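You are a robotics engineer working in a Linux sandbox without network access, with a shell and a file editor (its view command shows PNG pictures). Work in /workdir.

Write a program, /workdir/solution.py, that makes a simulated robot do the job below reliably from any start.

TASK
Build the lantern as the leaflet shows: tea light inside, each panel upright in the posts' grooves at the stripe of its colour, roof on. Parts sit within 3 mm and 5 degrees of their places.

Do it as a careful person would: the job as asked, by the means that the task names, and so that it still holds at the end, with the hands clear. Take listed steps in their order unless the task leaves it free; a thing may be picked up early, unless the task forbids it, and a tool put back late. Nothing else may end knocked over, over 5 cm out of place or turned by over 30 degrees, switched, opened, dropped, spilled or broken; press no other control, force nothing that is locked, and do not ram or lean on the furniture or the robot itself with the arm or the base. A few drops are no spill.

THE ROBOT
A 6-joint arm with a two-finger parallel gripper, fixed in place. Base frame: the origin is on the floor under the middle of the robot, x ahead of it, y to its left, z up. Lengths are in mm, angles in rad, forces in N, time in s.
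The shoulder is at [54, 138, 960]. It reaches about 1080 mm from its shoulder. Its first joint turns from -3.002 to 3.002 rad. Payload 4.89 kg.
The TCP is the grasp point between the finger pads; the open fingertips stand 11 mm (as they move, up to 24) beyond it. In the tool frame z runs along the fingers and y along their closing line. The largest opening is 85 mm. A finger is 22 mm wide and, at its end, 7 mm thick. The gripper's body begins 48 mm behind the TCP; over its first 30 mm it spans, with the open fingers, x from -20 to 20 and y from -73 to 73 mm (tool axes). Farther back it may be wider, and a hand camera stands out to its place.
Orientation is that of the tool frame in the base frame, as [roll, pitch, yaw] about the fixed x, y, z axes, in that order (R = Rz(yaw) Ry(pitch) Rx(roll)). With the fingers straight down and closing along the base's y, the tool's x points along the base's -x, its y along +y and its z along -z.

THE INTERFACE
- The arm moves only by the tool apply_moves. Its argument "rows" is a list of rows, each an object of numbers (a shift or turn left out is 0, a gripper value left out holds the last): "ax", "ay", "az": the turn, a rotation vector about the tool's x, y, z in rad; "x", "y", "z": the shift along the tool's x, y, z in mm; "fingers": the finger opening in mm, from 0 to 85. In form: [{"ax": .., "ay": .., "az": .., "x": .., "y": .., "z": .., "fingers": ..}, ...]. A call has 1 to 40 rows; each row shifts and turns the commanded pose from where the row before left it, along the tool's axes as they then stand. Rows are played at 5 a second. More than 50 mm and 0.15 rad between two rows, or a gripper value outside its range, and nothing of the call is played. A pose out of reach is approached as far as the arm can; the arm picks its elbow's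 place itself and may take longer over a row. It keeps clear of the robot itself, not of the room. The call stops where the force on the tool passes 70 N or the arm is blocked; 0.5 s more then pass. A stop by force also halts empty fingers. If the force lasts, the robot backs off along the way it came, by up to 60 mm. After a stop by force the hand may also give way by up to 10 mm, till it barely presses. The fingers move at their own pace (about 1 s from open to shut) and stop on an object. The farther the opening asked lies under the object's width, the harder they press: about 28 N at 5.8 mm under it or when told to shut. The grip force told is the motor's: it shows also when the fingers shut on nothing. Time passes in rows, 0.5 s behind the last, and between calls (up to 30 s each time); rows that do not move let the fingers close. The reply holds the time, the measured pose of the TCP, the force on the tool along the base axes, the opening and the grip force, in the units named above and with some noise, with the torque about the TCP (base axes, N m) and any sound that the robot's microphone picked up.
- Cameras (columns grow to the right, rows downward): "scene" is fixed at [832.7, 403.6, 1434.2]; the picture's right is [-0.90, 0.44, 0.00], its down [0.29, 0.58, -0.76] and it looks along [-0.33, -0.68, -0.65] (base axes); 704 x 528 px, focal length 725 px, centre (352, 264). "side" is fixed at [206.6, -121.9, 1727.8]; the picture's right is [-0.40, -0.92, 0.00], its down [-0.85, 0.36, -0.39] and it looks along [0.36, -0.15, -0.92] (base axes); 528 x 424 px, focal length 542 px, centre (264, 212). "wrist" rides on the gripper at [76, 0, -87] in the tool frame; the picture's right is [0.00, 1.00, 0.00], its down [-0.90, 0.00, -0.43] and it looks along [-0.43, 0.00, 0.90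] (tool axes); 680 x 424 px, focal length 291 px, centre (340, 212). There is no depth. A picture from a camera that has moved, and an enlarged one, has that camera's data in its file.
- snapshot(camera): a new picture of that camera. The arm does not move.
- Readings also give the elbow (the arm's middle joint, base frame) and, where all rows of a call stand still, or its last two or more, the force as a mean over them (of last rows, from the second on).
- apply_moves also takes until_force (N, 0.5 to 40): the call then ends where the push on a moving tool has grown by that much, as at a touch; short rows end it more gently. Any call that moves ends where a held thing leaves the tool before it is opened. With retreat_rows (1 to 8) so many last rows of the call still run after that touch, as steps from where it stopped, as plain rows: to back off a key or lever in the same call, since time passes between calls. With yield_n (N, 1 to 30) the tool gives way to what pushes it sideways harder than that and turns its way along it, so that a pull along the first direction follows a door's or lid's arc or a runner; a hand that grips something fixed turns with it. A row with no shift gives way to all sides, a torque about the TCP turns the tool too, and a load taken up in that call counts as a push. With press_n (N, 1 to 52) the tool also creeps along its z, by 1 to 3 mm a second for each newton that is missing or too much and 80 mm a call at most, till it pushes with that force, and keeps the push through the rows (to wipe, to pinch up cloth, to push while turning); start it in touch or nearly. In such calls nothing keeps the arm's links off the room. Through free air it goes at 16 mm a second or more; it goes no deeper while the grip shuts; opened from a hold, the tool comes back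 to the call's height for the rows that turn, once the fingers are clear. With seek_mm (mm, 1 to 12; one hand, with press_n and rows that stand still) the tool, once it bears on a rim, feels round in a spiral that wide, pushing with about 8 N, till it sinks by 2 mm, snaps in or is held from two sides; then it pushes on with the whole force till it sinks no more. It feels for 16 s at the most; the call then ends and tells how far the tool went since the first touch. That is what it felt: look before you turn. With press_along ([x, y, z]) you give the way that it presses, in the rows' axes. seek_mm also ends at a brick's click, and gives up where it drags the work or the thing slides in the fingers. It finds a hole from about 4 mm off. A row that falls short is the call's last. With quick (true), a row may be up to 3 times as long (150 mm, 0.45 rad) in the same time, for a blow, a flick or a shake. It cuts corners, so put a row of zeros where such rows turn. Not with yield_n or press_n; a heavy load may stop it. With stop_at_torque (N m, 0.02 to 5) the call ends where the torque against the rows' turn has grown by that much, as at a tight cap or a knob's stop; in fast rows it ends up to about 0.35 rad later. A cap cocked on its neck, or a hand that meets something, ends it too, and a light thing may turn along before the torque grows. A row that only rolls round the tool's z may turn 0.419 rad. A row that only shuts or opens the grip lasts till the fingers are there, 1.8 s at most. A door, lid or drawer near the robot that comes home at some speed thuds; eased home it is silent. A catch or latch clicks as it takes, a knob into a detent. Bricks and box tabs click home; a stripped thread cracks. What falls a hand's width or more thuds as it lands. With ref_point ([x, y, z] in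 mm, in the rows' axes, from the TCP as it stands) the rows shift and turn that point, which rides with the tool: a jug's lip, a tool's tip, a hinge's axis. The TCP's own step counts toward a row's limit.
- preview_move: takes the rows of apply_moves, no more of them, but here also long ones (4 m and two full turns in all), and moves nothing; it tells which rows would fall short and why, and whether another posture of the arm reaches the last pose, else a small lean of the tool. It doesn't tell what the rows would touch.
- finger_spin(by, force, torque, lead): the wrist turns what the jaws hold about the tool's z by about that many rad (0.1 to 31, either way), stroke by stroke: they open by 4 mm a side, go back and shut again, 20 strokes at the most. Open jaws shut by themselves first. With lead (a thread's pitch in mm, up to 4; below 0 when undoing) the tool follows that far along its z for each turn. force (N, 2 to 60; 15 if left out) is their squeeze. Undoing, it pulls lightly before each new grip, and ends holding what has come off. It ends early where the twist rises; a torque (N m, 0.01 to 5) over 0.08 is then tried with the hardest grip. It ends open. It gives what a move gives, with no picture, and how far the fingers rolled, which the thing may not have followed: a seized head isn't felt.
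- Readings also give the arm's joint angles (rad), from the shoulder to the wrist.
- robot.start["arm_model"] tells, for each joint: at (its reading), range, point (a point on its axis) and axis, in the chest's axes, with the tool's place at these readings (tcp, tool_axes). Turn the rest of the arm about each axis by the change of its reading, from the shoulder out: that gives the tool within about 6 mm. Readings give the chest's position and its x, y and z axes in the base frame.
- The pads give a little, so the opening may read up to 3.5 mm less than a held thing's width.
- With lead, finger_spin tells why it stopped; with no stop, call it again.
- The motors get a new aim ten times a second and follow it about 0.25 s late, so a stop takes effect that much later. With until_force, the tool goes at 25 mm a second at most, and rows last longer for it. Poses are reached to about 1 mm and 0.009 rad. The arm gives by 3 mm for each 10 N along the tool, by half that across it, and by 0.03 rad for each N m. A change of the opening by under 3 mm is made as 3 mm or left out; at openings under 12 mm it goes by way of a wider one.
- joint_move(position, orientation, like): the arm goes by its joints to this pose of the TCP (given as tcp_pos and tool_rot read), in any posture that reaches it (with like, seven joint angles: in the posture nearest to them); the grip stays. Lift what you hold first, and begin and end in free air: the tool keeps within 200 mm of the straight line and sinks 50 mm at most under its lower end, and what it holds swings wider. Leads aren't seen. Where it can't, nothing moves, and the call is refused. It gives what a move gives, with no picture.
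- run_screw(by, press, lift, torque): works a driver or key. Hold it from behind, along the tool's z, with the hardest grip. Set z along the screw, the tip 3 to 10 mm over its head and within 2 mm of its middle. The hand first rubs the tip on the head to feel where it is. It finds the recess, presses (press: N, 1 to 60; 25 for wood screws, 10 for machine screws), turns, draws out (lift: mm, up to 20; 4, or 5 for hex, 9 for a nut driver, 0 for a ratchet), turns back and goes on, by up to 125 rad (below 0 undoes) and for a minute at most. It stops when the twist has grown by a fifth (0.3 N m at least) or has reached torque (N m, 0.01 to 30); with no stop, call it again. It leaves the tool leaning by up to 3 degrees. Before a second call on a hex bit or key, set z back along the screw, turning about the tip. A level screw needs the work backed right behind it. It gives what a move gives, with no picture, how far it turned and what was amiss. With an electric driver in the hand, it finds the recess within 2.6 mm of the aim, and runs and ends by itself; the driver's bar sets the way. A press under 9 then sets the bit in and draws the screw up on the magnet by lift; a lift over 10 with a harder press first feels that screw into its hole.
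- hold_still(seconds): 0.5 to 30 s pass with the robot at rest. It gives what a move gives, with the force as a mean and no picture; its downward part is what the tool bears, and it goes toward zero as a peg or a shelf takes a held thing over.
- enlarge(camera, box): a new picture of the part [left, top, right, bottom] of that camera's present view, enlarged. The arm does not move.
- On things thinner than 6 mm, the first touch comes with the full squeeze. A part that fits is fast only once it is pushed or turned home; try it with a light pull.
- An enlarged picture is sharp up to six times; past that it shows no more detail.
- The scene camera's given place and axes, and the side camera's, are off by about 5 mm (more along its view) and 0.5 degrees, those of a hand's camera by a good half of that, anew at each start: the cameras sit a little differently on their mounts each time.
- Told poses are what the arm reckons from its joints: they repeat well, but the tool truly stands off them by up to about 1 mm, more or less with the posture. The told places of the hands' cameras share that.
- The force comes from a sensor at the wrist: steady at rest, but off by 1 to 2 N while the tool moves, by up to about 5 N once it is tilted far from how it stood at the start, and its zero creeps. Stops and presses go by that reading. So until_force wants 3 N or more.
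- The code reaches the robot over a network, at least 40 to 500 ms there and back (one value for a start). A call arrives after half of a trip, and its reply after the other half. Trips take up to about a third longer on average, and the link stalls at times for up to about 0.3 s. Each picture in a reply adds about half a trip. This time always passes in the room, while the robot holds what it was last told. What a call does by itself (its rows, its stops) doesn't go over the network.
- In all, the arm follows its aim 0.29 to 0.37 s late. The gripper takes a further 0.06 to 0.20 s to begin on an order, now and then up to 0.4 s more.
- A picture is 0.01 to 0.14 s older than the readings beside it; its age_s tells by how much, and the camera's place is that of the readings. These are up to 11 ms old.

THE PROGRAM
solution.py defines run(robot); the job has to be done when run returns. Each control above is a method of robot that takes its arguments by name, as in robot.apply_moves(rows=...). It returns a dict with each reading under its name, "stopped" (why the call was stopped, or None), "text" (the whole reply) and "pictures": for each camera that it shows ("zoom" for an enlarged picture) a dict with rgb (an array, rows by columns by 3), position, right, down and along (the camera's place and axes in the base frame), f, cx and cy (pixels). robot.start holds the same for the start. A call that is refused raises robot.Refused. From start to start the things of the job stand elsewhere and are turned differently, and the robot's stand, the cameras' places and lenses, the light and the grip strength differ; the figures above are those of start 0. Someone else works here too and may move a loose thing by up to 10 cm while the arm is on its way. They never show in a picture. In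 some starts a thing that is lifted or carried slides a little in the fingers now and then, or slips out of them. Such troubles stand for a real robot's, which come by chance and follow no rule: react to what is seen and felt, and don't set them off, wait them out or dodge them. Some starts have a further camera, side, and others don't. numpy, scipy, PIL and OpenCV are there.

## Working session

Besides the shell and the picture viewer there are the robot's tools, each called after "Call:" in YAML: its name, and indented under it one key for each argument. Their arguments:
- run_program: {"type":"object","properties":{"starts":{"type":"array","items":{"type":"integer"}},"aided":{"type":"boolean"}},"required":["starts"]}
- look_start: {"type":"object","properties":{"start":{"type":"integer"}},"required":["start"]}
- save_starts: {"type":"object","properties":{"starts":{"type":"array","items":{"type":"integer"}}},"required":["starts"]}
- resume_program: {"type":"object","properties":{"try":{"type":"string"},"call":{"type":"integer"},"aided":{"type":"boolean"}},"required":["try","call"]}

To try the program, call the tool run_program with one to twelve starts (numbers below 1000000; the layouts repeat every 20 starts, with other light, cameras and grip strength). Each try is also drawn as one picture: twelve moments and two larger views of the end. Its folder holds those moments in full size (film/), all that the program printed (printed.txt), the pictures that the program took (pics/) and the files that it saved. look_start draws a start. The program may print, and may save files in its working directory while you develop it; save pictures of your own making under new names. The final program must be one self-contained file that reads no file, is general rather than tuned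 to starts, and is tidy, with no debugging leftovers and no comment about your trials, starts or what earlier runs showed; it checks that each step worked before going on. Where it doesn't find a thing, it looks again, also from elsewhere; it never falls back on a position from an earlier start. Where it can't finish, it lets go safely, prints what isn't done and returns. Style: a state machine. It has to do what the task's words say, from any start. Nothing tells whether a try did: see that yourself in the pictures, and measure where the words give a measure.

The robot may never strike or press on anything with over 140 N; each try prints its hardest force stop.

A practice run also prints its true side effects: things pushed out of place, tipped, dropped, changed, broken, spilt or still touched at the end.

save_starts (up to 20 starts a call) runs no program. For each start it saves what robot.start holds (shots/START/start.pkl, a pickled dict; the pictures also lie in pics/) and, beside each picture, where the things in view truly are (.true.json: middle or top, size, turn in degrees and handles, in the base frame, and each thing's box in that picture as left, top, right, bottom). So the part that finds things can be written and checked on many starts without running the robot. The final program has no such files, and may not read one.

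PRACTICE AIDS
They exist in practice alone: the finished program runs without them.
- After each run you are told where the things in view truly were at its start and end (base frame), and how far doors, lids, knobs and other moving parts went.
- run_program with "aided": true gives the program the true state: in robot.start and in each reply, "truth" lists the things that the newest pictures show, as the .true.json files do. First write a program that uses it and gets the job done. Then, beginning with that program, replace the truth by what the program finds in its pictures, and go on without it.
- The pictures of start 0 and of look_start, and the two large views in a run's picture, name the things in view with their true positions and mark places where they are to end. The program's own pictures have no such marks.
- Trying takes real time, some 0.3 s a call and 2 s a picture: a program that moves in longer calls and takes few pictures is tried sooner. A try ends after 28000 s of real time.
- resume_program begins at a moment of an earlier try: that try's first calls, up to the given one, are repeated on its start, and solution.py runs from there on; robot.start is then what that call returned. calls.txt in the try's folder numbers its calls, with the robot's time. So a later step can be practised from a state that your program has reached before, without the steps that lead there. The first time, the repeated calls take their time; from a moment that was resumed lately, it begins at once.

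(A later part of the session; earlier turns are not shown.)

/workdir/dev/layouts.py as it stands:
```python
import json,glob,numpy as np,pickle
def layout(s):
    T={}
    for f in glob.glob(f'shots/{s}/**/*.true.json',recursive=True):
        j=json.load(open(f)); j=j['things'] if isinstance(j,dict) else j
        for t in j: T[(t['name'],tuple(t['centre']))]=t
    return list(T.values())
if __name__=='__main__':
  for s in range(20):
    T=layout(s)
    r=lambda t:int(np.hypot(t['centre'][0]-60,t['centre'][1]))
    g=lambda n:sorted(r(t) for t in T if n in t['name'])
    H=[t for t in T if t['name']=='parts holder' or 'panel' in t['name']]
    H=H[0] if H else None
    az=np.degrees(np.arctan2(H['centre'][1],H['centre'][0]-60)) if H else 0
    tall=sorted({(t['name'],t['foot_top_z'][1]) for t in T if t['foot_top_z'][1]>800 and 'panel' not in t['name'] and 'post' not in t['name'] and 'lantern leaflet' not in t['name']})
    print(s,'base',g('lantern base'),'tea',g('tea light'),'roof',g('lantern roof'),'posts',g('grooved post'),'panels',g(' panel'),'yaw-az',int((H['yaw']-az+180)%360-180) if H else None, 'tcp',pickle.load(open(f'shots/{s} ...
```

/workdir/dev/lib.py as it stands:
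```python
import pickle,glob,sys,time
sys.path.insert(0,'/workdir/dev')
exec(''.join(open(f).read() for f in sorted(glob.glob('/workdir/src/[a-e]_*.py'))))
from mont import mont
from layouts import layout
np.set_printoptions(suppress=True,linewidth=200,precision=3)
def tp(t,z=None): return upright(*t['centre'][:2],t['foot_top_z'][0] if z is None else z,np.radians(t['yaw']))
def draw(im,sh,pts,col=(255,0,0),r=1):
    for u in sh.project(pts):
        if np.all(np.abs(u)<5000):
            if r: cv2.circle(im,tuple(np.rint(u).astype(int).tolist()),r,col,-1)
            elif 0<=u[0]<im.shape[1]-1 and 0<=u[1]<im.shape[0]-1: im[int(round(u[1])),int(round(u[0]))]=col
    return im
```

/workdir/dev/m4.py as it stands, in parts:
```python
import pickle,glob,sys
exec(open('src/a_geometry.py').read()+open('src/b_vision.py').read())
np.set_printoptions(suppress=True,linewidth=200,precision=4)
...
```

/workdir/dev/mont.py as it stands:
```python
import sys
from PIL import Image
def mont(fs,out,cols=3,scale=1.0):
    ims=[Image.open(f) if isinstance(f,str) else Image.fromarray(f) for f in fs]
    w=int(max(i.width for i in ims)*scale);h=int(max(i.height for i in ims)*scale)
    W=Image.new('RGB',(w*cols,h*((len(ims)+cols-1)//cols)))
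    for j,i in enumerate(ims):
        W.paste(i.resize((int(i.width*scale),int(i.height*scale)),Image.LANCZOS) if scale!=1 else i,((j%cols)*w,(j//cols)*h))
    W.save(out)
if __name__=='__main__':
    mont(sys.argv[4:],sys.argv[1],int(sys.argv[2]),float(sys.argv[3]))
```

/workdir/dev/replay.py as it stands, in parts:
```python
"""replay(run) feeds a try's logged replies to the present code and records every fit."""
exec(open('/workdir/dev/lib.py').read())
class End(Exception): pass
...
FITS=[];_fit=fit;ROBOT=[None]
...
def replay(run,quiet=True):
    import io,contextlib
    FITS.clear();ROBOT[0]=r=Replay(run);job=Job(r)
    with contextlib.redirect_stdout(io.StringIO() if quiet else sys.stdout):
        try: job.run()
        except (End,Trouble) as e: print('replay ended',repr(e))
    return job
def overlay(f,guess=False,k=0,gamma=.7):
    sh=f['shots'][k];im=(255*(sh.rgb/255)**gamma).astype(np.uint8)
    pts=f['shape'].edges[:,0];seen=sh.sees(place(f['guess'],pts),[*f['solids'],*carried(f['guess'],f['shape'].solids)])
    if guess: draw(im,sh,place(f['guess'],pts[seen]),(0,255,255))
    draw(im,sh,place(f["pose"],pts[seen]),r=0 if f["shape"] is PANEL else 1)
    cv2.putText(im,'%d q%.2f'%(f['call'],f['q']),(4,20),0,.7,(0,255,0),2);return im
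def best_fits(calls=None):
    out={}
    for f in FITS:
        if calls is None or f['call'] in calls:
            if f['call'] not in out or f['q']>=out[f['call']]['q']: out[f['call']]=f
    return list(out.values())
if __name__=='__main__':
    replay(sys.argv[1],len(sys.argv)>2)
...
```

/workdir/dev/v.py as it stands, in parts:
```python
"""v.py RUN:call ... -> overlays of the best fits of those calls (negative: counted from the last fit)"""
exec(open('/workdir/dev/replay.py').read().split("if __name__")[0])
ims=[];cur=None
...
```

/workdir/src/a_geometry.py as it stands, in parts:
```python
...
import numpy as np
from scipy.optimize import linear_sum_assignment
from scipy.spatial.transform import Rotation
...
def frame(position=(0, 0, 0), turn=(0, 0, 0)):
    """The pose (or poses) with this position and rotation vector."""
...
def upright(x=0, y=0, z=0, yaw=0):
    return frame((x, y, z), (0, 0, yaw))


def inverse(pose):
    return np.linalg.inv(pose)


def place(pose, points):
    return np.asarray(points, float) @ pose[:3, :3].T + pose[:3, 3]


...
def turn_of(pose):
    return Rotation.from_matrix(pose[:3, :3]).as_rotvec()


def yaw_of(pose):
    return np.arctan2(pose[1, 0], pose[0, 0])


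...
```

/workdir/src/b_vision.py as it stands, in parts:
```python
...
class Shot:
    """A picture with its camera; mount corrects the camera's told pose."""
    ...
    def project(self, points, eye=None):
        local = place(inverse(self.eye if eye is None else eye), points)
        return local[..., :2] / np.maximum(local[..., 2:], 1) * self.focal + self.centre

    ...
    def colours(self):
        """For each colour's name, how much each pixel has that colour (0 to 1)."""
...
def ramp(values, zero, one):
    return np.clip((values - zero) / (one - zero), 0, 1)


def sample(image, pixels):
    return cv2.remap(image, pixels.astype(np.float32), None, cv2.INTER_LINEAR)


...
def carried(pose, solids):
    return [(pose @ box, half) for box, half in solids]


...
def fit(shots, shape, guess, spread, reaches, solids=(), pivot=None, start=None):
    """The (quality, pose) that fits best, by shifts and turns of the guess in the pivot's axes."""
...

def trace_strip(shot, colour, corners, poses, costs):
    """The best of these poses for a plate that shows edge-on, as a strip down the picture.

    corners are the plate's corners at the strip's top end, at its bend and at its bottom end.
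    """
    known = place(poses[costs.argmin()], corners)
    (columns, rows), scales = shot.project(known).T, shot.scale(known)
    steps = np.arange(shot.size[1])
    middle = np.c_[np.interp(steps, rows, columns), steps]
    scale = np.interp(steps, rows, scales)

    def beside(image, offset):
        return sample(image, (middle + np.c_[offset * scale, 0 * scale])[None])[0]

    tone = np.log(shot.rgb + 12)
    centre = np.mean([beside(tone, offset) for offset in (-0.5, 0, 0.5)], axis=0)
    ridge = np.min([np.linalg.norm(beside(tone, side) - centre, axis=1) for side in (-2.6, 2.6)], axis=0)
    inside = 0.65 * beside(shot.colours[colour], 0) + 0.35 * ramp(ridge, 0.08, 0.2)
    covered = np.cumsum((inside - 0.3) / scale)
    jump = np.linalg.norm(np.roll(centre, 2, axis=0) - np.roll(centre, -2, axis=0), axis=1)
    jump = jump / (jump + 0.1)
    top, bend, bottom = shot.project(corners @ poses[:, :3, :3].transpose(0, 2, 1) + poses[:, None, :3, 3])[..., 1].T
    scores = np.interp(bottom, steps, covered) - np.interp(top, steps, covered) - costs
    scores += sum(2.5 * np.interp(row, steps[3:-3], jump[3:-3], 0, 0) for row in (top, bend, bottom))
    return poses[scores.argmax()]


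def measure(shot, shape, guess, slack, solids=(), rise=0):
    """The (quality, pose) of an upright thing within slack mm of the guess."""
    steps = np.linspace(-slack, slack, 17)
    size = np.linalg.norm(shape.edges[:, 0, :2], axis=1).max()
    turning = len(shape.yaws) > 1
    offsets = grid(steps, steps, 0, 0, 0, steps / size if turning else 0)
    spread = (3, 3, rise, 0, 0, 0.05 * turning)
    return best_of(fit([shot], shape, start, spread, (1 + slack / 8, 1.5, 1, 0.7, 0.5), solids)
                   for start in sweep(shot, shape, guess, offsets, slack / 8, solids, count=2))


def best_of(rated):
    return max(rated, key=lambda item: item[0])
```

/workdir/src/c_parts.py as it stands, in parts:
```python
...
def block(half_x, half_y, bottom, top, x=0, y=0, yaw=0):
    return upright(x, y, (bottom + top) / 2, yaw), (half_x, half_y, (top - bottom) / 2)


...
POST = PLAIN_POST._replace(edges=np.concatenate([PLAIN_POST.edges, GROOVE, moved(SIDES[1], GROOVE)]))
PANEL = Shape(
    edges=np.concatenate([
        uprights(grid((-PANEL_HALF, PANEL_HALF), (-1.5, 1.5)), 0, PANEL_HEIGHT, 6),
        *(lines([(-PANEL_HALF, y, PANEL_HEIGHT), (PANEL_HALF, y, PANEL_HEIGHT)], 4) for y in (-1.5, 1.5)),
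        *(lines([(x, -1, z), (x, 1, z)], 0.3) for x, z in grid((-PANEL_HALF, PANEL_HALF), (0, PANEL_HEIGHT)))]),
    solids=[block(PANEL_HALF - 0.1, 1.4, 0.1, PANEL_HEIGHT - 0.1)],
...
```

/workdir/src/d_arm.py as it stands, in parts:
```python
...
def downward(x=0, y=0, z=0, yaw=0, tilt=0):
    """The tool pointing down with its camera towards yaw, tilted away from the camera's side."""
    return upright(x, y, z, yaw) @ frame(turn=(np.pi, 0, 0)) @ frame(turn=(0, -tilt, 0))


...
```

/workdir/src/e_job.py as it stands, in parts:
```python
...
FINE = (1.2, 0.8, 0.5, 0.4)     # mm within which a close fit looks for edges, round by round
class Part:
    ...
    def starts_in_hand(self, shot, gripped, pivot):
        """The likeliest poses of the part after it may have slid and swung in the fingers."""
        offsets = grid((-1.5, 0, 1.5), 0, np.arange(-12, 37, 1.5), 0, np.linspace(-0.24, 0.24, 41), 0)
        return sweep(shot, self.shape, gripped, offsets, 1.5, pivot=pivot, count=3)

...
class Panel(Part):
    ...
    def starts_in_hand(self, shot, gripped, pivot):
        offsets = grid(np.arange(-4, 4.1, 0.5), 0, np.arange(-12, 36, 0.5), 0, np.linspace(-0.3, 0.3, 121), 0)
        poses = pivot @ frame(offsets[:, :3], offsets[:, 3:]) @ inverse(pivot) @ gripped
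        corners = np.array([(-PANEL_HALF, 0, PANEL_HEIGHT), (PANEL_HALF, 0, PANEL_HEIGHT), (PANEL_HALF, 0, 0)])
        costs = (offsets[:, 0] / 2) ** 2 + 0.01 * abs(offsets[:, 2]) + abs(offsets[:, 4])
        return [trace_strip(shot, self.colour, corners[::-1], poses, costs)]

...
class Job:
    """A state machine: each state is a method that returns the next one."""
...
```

View /workdir/pics/a.png

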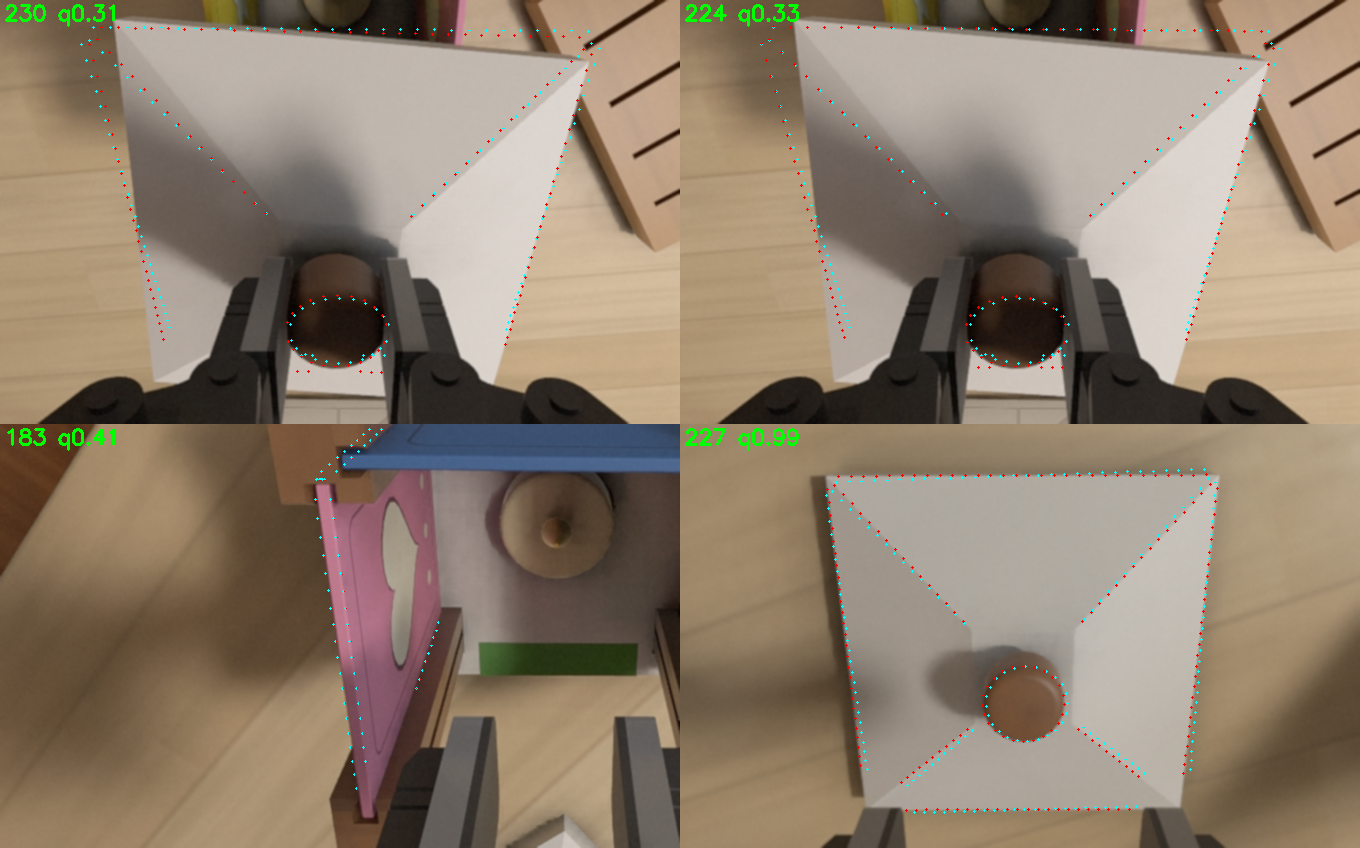

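```bash
cd /workdir && python3 - <<'E'
exec(open('/workdir/dev/replay.py').read().split("if __name__")[0])
ims=[]
replay('016_start1');B=best_fits()
H=[f for f in B if f['pivot'] is not None]
ims+=[overlay(f) for f in H[-9:] if f['call'] in (190,195,200,208)]
replay('016_start0');B=best_fits()
H=[f for f in B if f['pivot'] is not None and f['shape'] is PANEL];ims.append(overlay(H[2]))
ims+=[overlay([f for f in FITS if f['shape'] is POST and f['pivot'] is None][k]) for k in (0,5)]
mont(ims,'pics/a.png',3,.9)
E
```

```text
(no output)
```

View /workdir/pics/a.png

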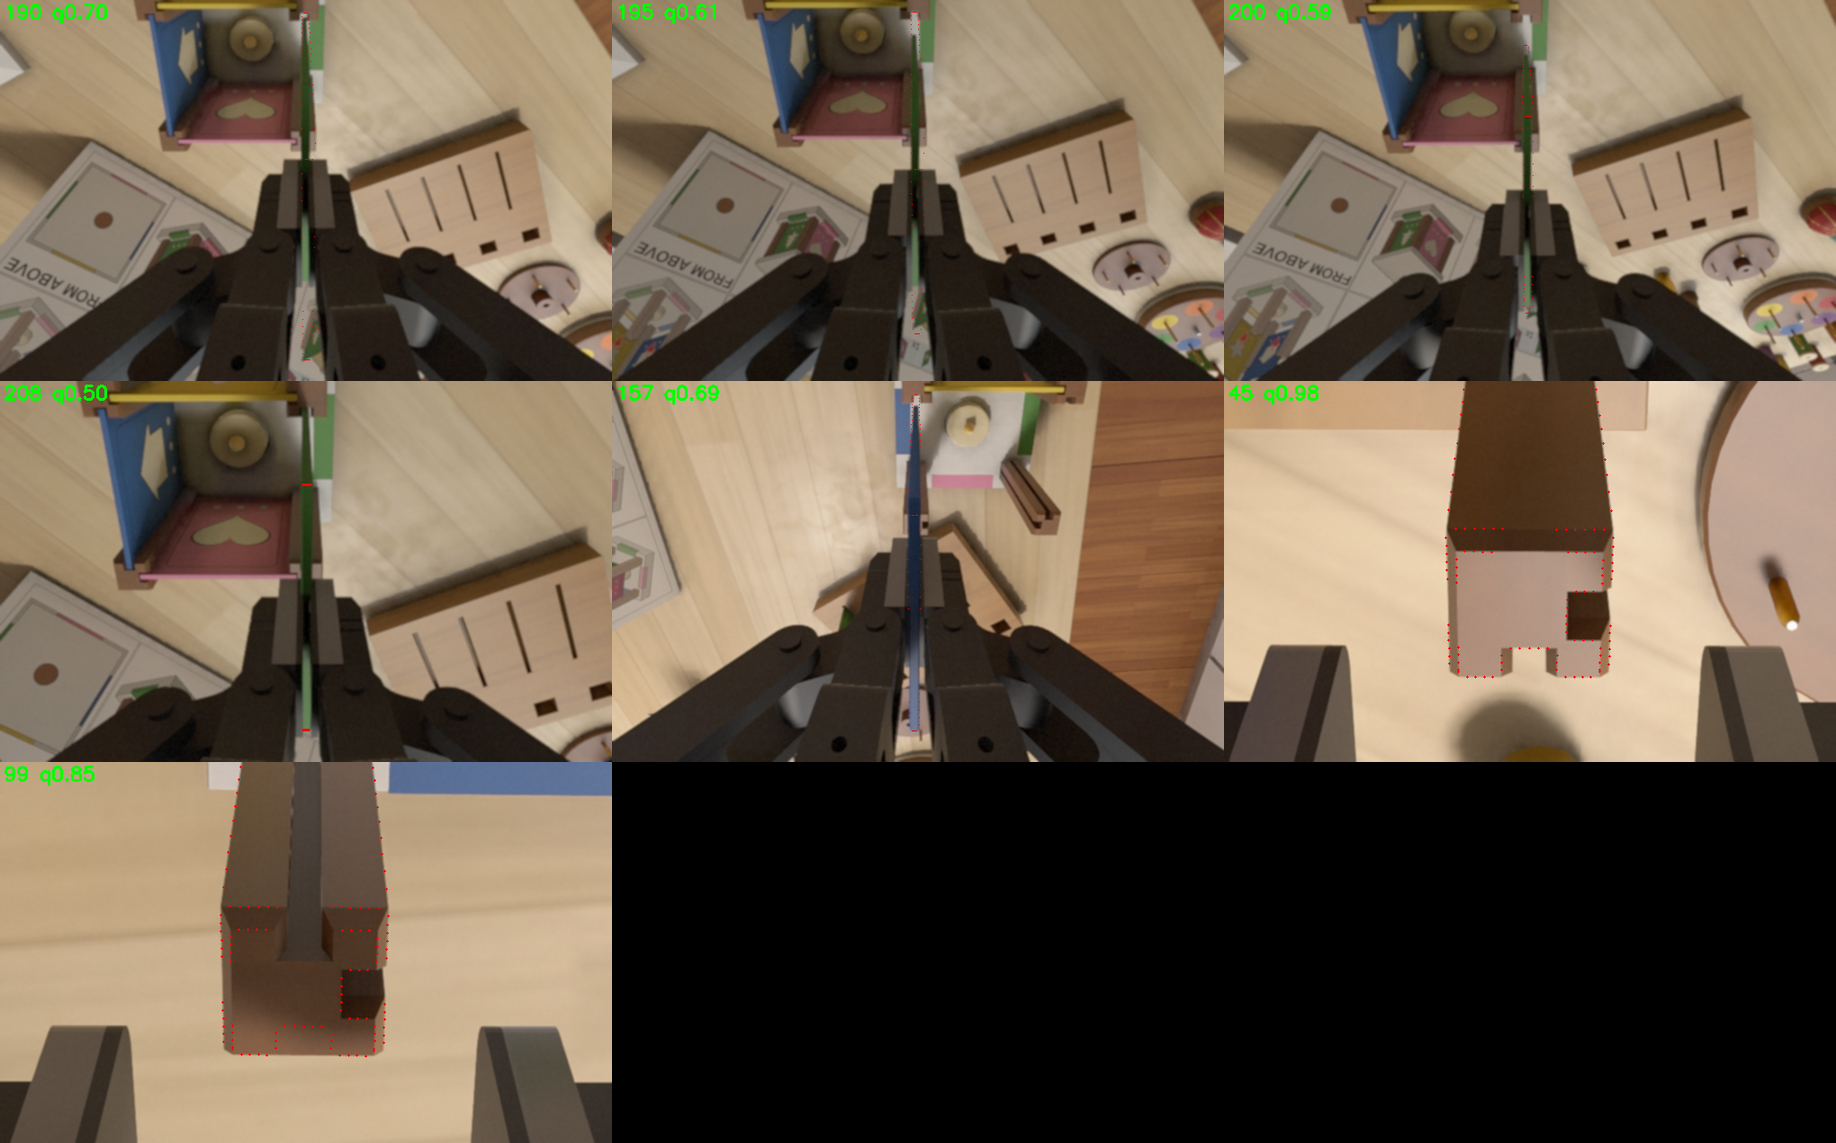

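```bash
cd /workdir && cat > dev/h3.py <<'E'
"""adds the held-part pictures of runs (made with the present call sequence) to dev/held2.pkl"""
exec(open('/workdir/dev/replay.py').read().split("if __name__")[0])
import os
D=pickle.load(open('dev/held2.pkl','rb')) if os.path.exists('dev/held2.pkl') else []
_mh=Job.measure_held
def mh(s):
    try: return _mh(s)
    finally:
        sh=[f for f in FITS if f['pivot'] is not None][-1]['shots'][0]
        D.append(dict(run=run,n=ROBOT[0].n,kind=type(s.part).__name__,colour=s.part.colour,nom=s.gripped,held=s.held,sh={k:v for k,v in sh.__dict__.items() if k not in('chroma','colours')}))
Job.measure_held=mh
for run in sys.argv[1:]: replay(run)
for d in D: d['sh']['rgb']=d['sh']['rgb'].astype(np.float16)
pickle.dump(D,open('dev/held2.pkl','wb'));print(len(D))
E
python3 dev/h3.py 016_start0 016_start1 016_start3; cat > dev/h4.py <<'E'
exec(open('/workdir/dev/lib.py').read())
def load(kind):
    out=[]
    for f in ('held','held2'):
        for d in pickle.load(open(f'dev/{f}.pkl','rb')):
            if d['kind']!=kind or d.get('tag')=='lifted': continue
            sh=Shot.__new__(Shot);sh.__dict__.update(d['sh']);sh.rgb=sh.rgb.astype(np.float32);d['sh']=sh
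            sh.covers[0]=carried(sh.tool,[block(14,42,-130,-50)])[0]
            if f=='held' and kind=='Panel':
                nom=d['nom'].copy();nom[1,3]=0;nom[:3,:3]=nom[:3,:3].round();d['nom']=nom@upright(yaw=0 if nom[0,0]>0 else np.pi)
            out.append(d)
    return out
def strip(d,poses=()):
    sh=d['sh'];c=int(sh.project(place(sh.tool,(40,0,20)))[0]);im=(255*(sh.rgb/255)**.6).astype(np.uint8)
    for p in poses:
        for u in sh.project(place(p,[(40.5,0,0),(40.5,0,109),(-40.5,0,109)])): cv2.line(im,(c+14,int(round(u[1]))),(c+24,int(round(u[1]))),(255,0,0),1)
    im=cv2.resize(im[:,c-24:c+24],None,fx=1.25,fy=1.6,interpolation=cv2.INTER_CUBIC);cv2.putText(im,str(d['i']),(0,670),0,.5,(0,255,255),1);return im
if __name__=='__main__':
    D=load('Panel')
    for i,d in enumerate(D): d['i']=i
    mont([strip(d) for d in D],'pics/a.png',30);print(len(D))
E
python3 dev/h4.py
```

```text
66
58
```

View /workdir/pics/a.png

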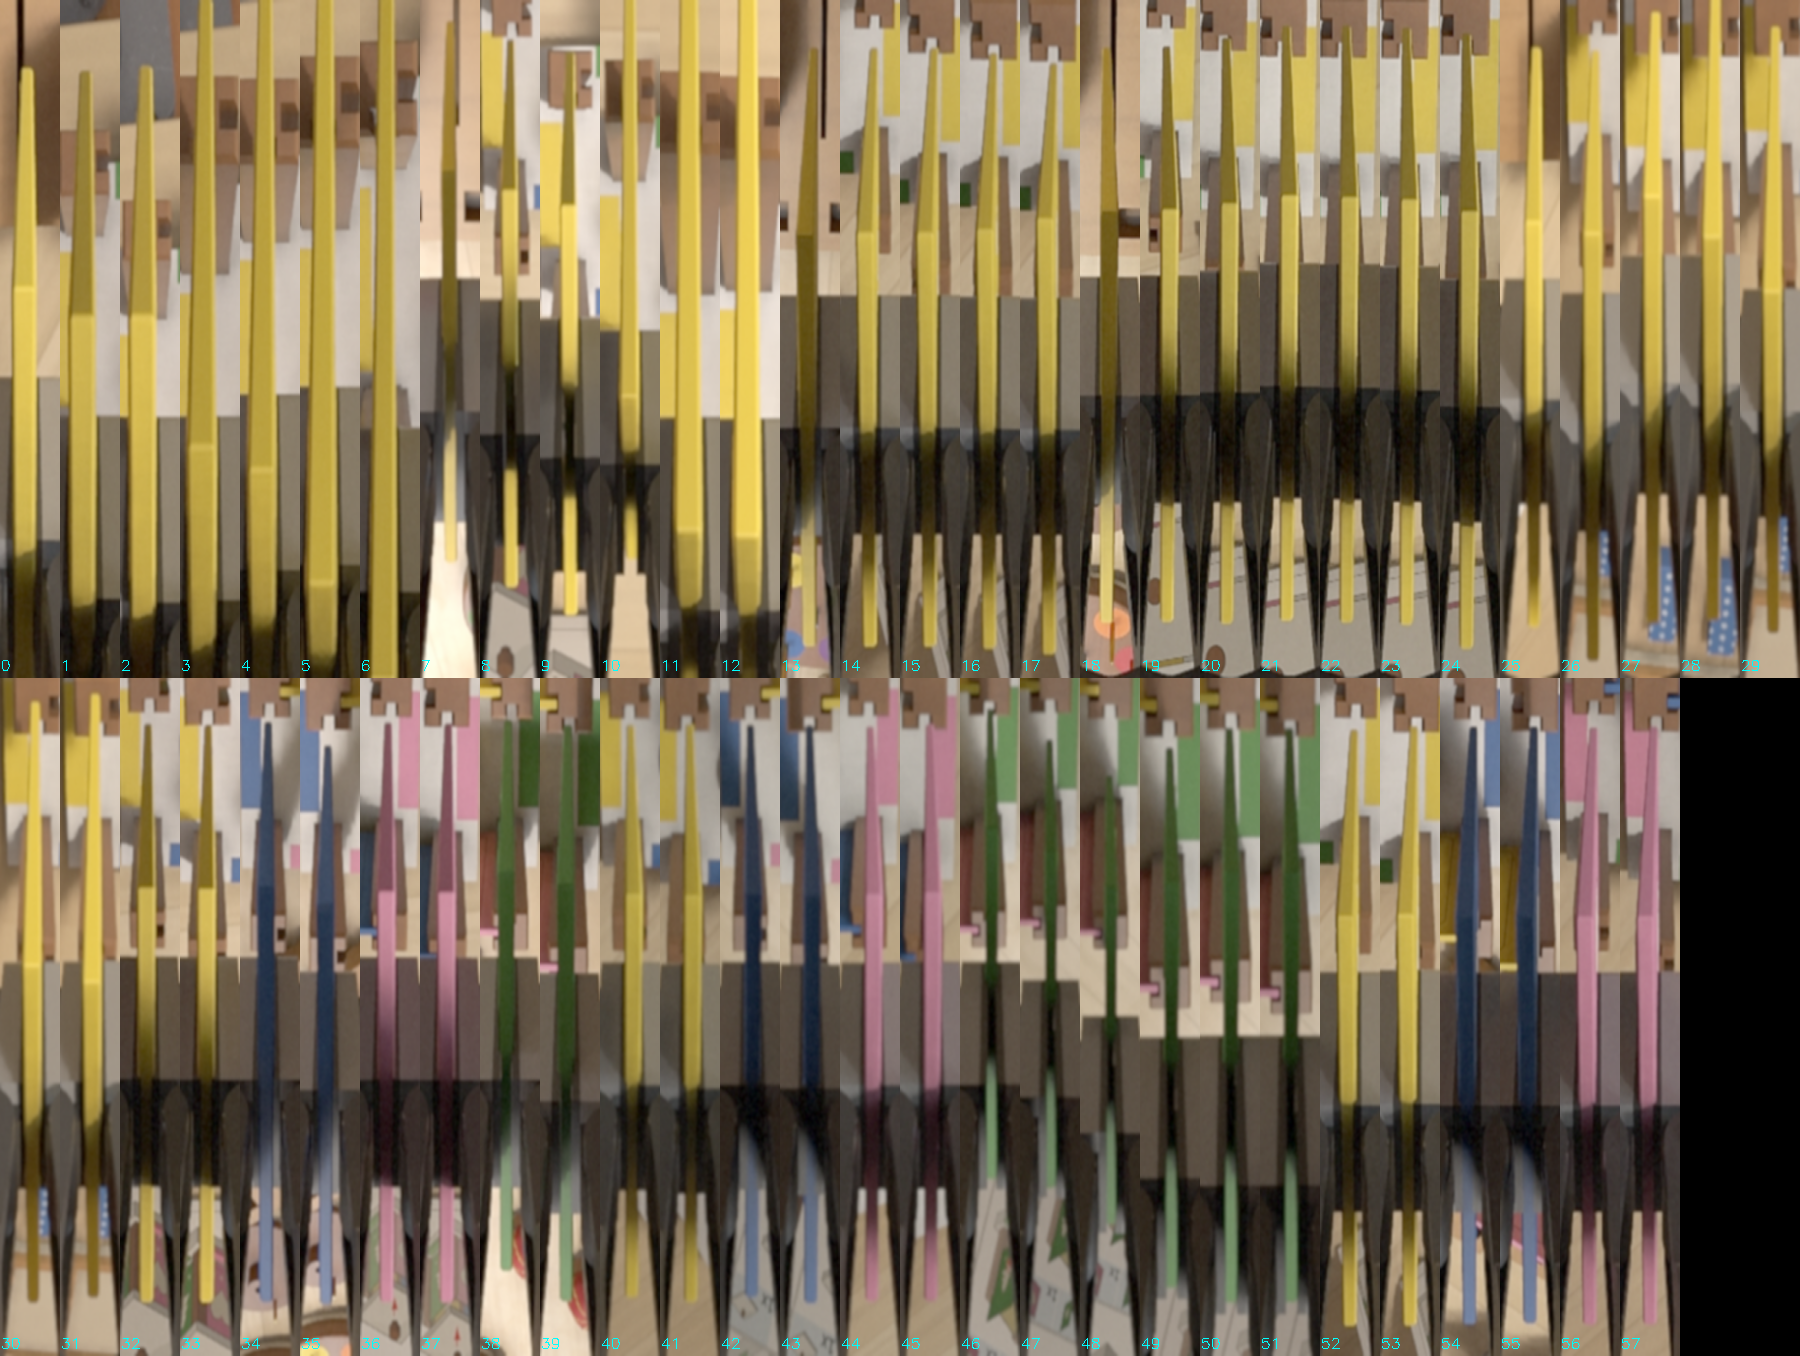

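```bash
cd /workdir && python3 - <<'E'
p='src/b_vision.py';s=open(p).read()
a=s.index("def trace_strip");b=s.index("def measure(")
s=s[:a]+'''def trace_strip(shot, colour, corners, poses, costs):
    """The best of these poses for a plate that shows edge-on, as a strip down the picture.

    corners are the plate's corners at the strip's top end, at its bend and at its bottom end.
    The strip has the colour, stands out from both sides and changes abruptly only at the corners.
    """
    known = place(poses[costs.argmin()], corners)
    (columns, rows), scales = shot.project(known).T, shot.scale(known)
    steps = np.arange(shot.size[1])
    middle = np.c_[np.interp(steps, rows, columns), steps]
    scale = np.interp(steps, rows, scales)

    def beside(image, offset):
        return sample(image, (middle + np.c_[offset * scale, 0 * scale])[None])[0]

    tone = np.log(shot.rgb + 12)
    centre = np.mean([beside(tone, offset) for offset in (-0.5, 0, 0.5)], axis=0)
    ridge = np.min([np.linalg.norm(beside(tone, side) - centre, axis=1) for side in (-2.6, 2.6)], axis=0)
    inside = 0.65 * beside(shot.colours[colour], 0) + 0.35 * ramp(ridge, 0.08, 0.2)
    covered = np.cumsum((inside - 0.4) / scale)
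    slope = np.gradient(centre, axis=0)
    jump = np.linalg.norm(slope - median_filter(slope, (17, 1)), axis=1)
    jump = jump / (jump + 0.025)
    broken = np.cumsum(ramp(jump, 0.45, 0.8))
    top, bend, bottom = shot.project(corners @ poses[:, :3, :3].transpose(0, 2, 1) + poses[:, None, :3, 3])[..., 1].T
    scores = np.interp(bottom, steps, covered) - np.interp(top, steps, covered) - costs
    scores += sum(3 * np.interp(row, steps[2:-2], jump[2:-2], 0, 0) for row in (top, bend, bottom))
    scores -= sum(0.6 * (np.interp(last - 3, steps, broken) - np.interp(first + 3, steps, broken))
                  for first, last in ((top, bend), (bend, bottom)))
    return poses[scores.argmax()]


'''+s[b:]
open(p,'w').write(s)
p='src/a_geometry.py';s=open(p).read()
s=s.replace("from scipy.optimize","from scipy.ndimage import median_filter\nfrom scipy.optimize")
open(p,'w').write(s)
E
cat > dev/h5.py <<'E'
exec(open('/workdir/dev/h4.py').read().split("if __name__")[0])
D=load('Panel');ims=[];line='';Y={}
for i,d in enumerate(D):
    if i<int(sys.argv[1]): continue
    d['i']=i;sh=d['sh'];part=Panel();part.colour=d['colour']
    pivot=downward(*place(sh.tool,(0,0,8)),yaw_of(sh.tool))
    y=d['held'][1,3]-d['nom'][1,3] if 'held' in d else {0:-.85,1:.45}.get(d['run'],0)
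    if 'held' in d: y=place(d['held'],(0,0,90))[1]-place(d['nom'],(0,0,90))[1]
    g=sh.tool@frame((0,y,0))@d['nom']
    st=part.starts_in_hand(sh,g,pivot)
    q,p=best_of(fit([sh],PANEL,g,(.7,1,20,.004,.1,.01),(1,)+FINE[1:],pivot=pivot,start=s) for s in st)
    ch=inverse(pivot)@p@inverse(g)@pivot
    line+='%2d: %.2f %4.1f %4.1f %4.0f |'%(i,q,ch[0,3],ch[2,3],turn_of(ch)[1]*1000)+'\n'*(i%5==4)
    ims.append(strip(d,[p]))
print(line);mont(ims,'pics/a.png',30)
E
python3 dev/h5.py 0
```

```text
 0: 1.00 -0.2  3.1    2 | 1: 0.85  0.4 -4.4  -15 | 2: 0.91  0.1 -3.0  -11 | 3: 0.98 -0.3 10.5  212 | 4: 0.90 -0.3  1.8  300 |
 5: 0.67  0.0 -4.1   56 | 6: 0.78 -0.0  4.2   19 | 7: 0.98  0.3 15.7   -1 | 8: 0.91 -0.5 18.4  -42 | 9: 0.88  0.3 23.0  -94 |
10: 0.63 -0.2 -0.9  303 |11: 0.77 -0.4  3.6  334 |12: 0.84 -0.4  3.5  342 |13: 0.88  0.3 -0.5    0 |14: 0.89  0.5 -0.6   -4 |
15: 0.80  0.5 -0.6   -4 |16: 0.90  0.6 -0.6  -16 |17: 0.87  1.0 -0.9  -50 |18: 0.88 -0.6 -0.7    1 |19: 0.92 -0.6 -0.6   -2 |
20: 0.82 -0.8 -0.5   -3 |21: 0.73 -0.7 -0.6    3 |22: 0.74 -0.7 -0.7    5 |23: 0.73 -0.6 -0.7    4 |24: 0.75 -0.6 -0.8    6 |
25: 0.70  0.1  0.2    0 |26: 0.86 -0.2  0.5   -4 |27: 0.77 -0.4  0.4    4 |28: 0.74 -0.1 -1.9  108 |29: 0.68 -0.1 -2.5  148 |
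30: 0.81 -0.4 -2.0  136 |31: 0.80 -0.5 -3.0  184 |32: 0.74  0.1  0.7   -0 |33: 0.73  0.1  0.6   -0 |34: 0.88  0.4  1.0    2 |
35: 0.90  0.2  1.2    1 |36: 0.76  0.2  0.8   -0 |37: 0.76  0.3  0.6    0 |38: 0.84  0.1  6.3   -2 |39: 0.80  0.2  6.3   -2 |
40: 0.74  0.0  0.9   -3 |41: 0.74  0.0  0.8   -3 |42: 0.88 -0.7  1.2    1 |43: 0.80 -0.6  1.1   -1 |44: 0.78 -0.2  0.7   -3 |
45: 0.76 -0.1  0.7   -2 |46: 0.67 -0.1 26.9   -6 |47: 0.67 -0.7  7.8   34 |48: 0.65 -0.1 24.3  -59 |49: 0.72 -0.7 26.7   -8 |
50: 0.71 -0.1 26.8   -7 |51: 0.73 -0.3 27.0   -4 |52: 0.93 -0.5 -0.2   -4 |53: 0.97 -0.5 -0.2   -4 |54: 0.77 -0.1 -0.0    0 |
55: 0.83 -0.2  0.1    0 |56: 0.71 -0.1  0.1   -3 |57: 0.86 -0.1  0.2   -2 |
```

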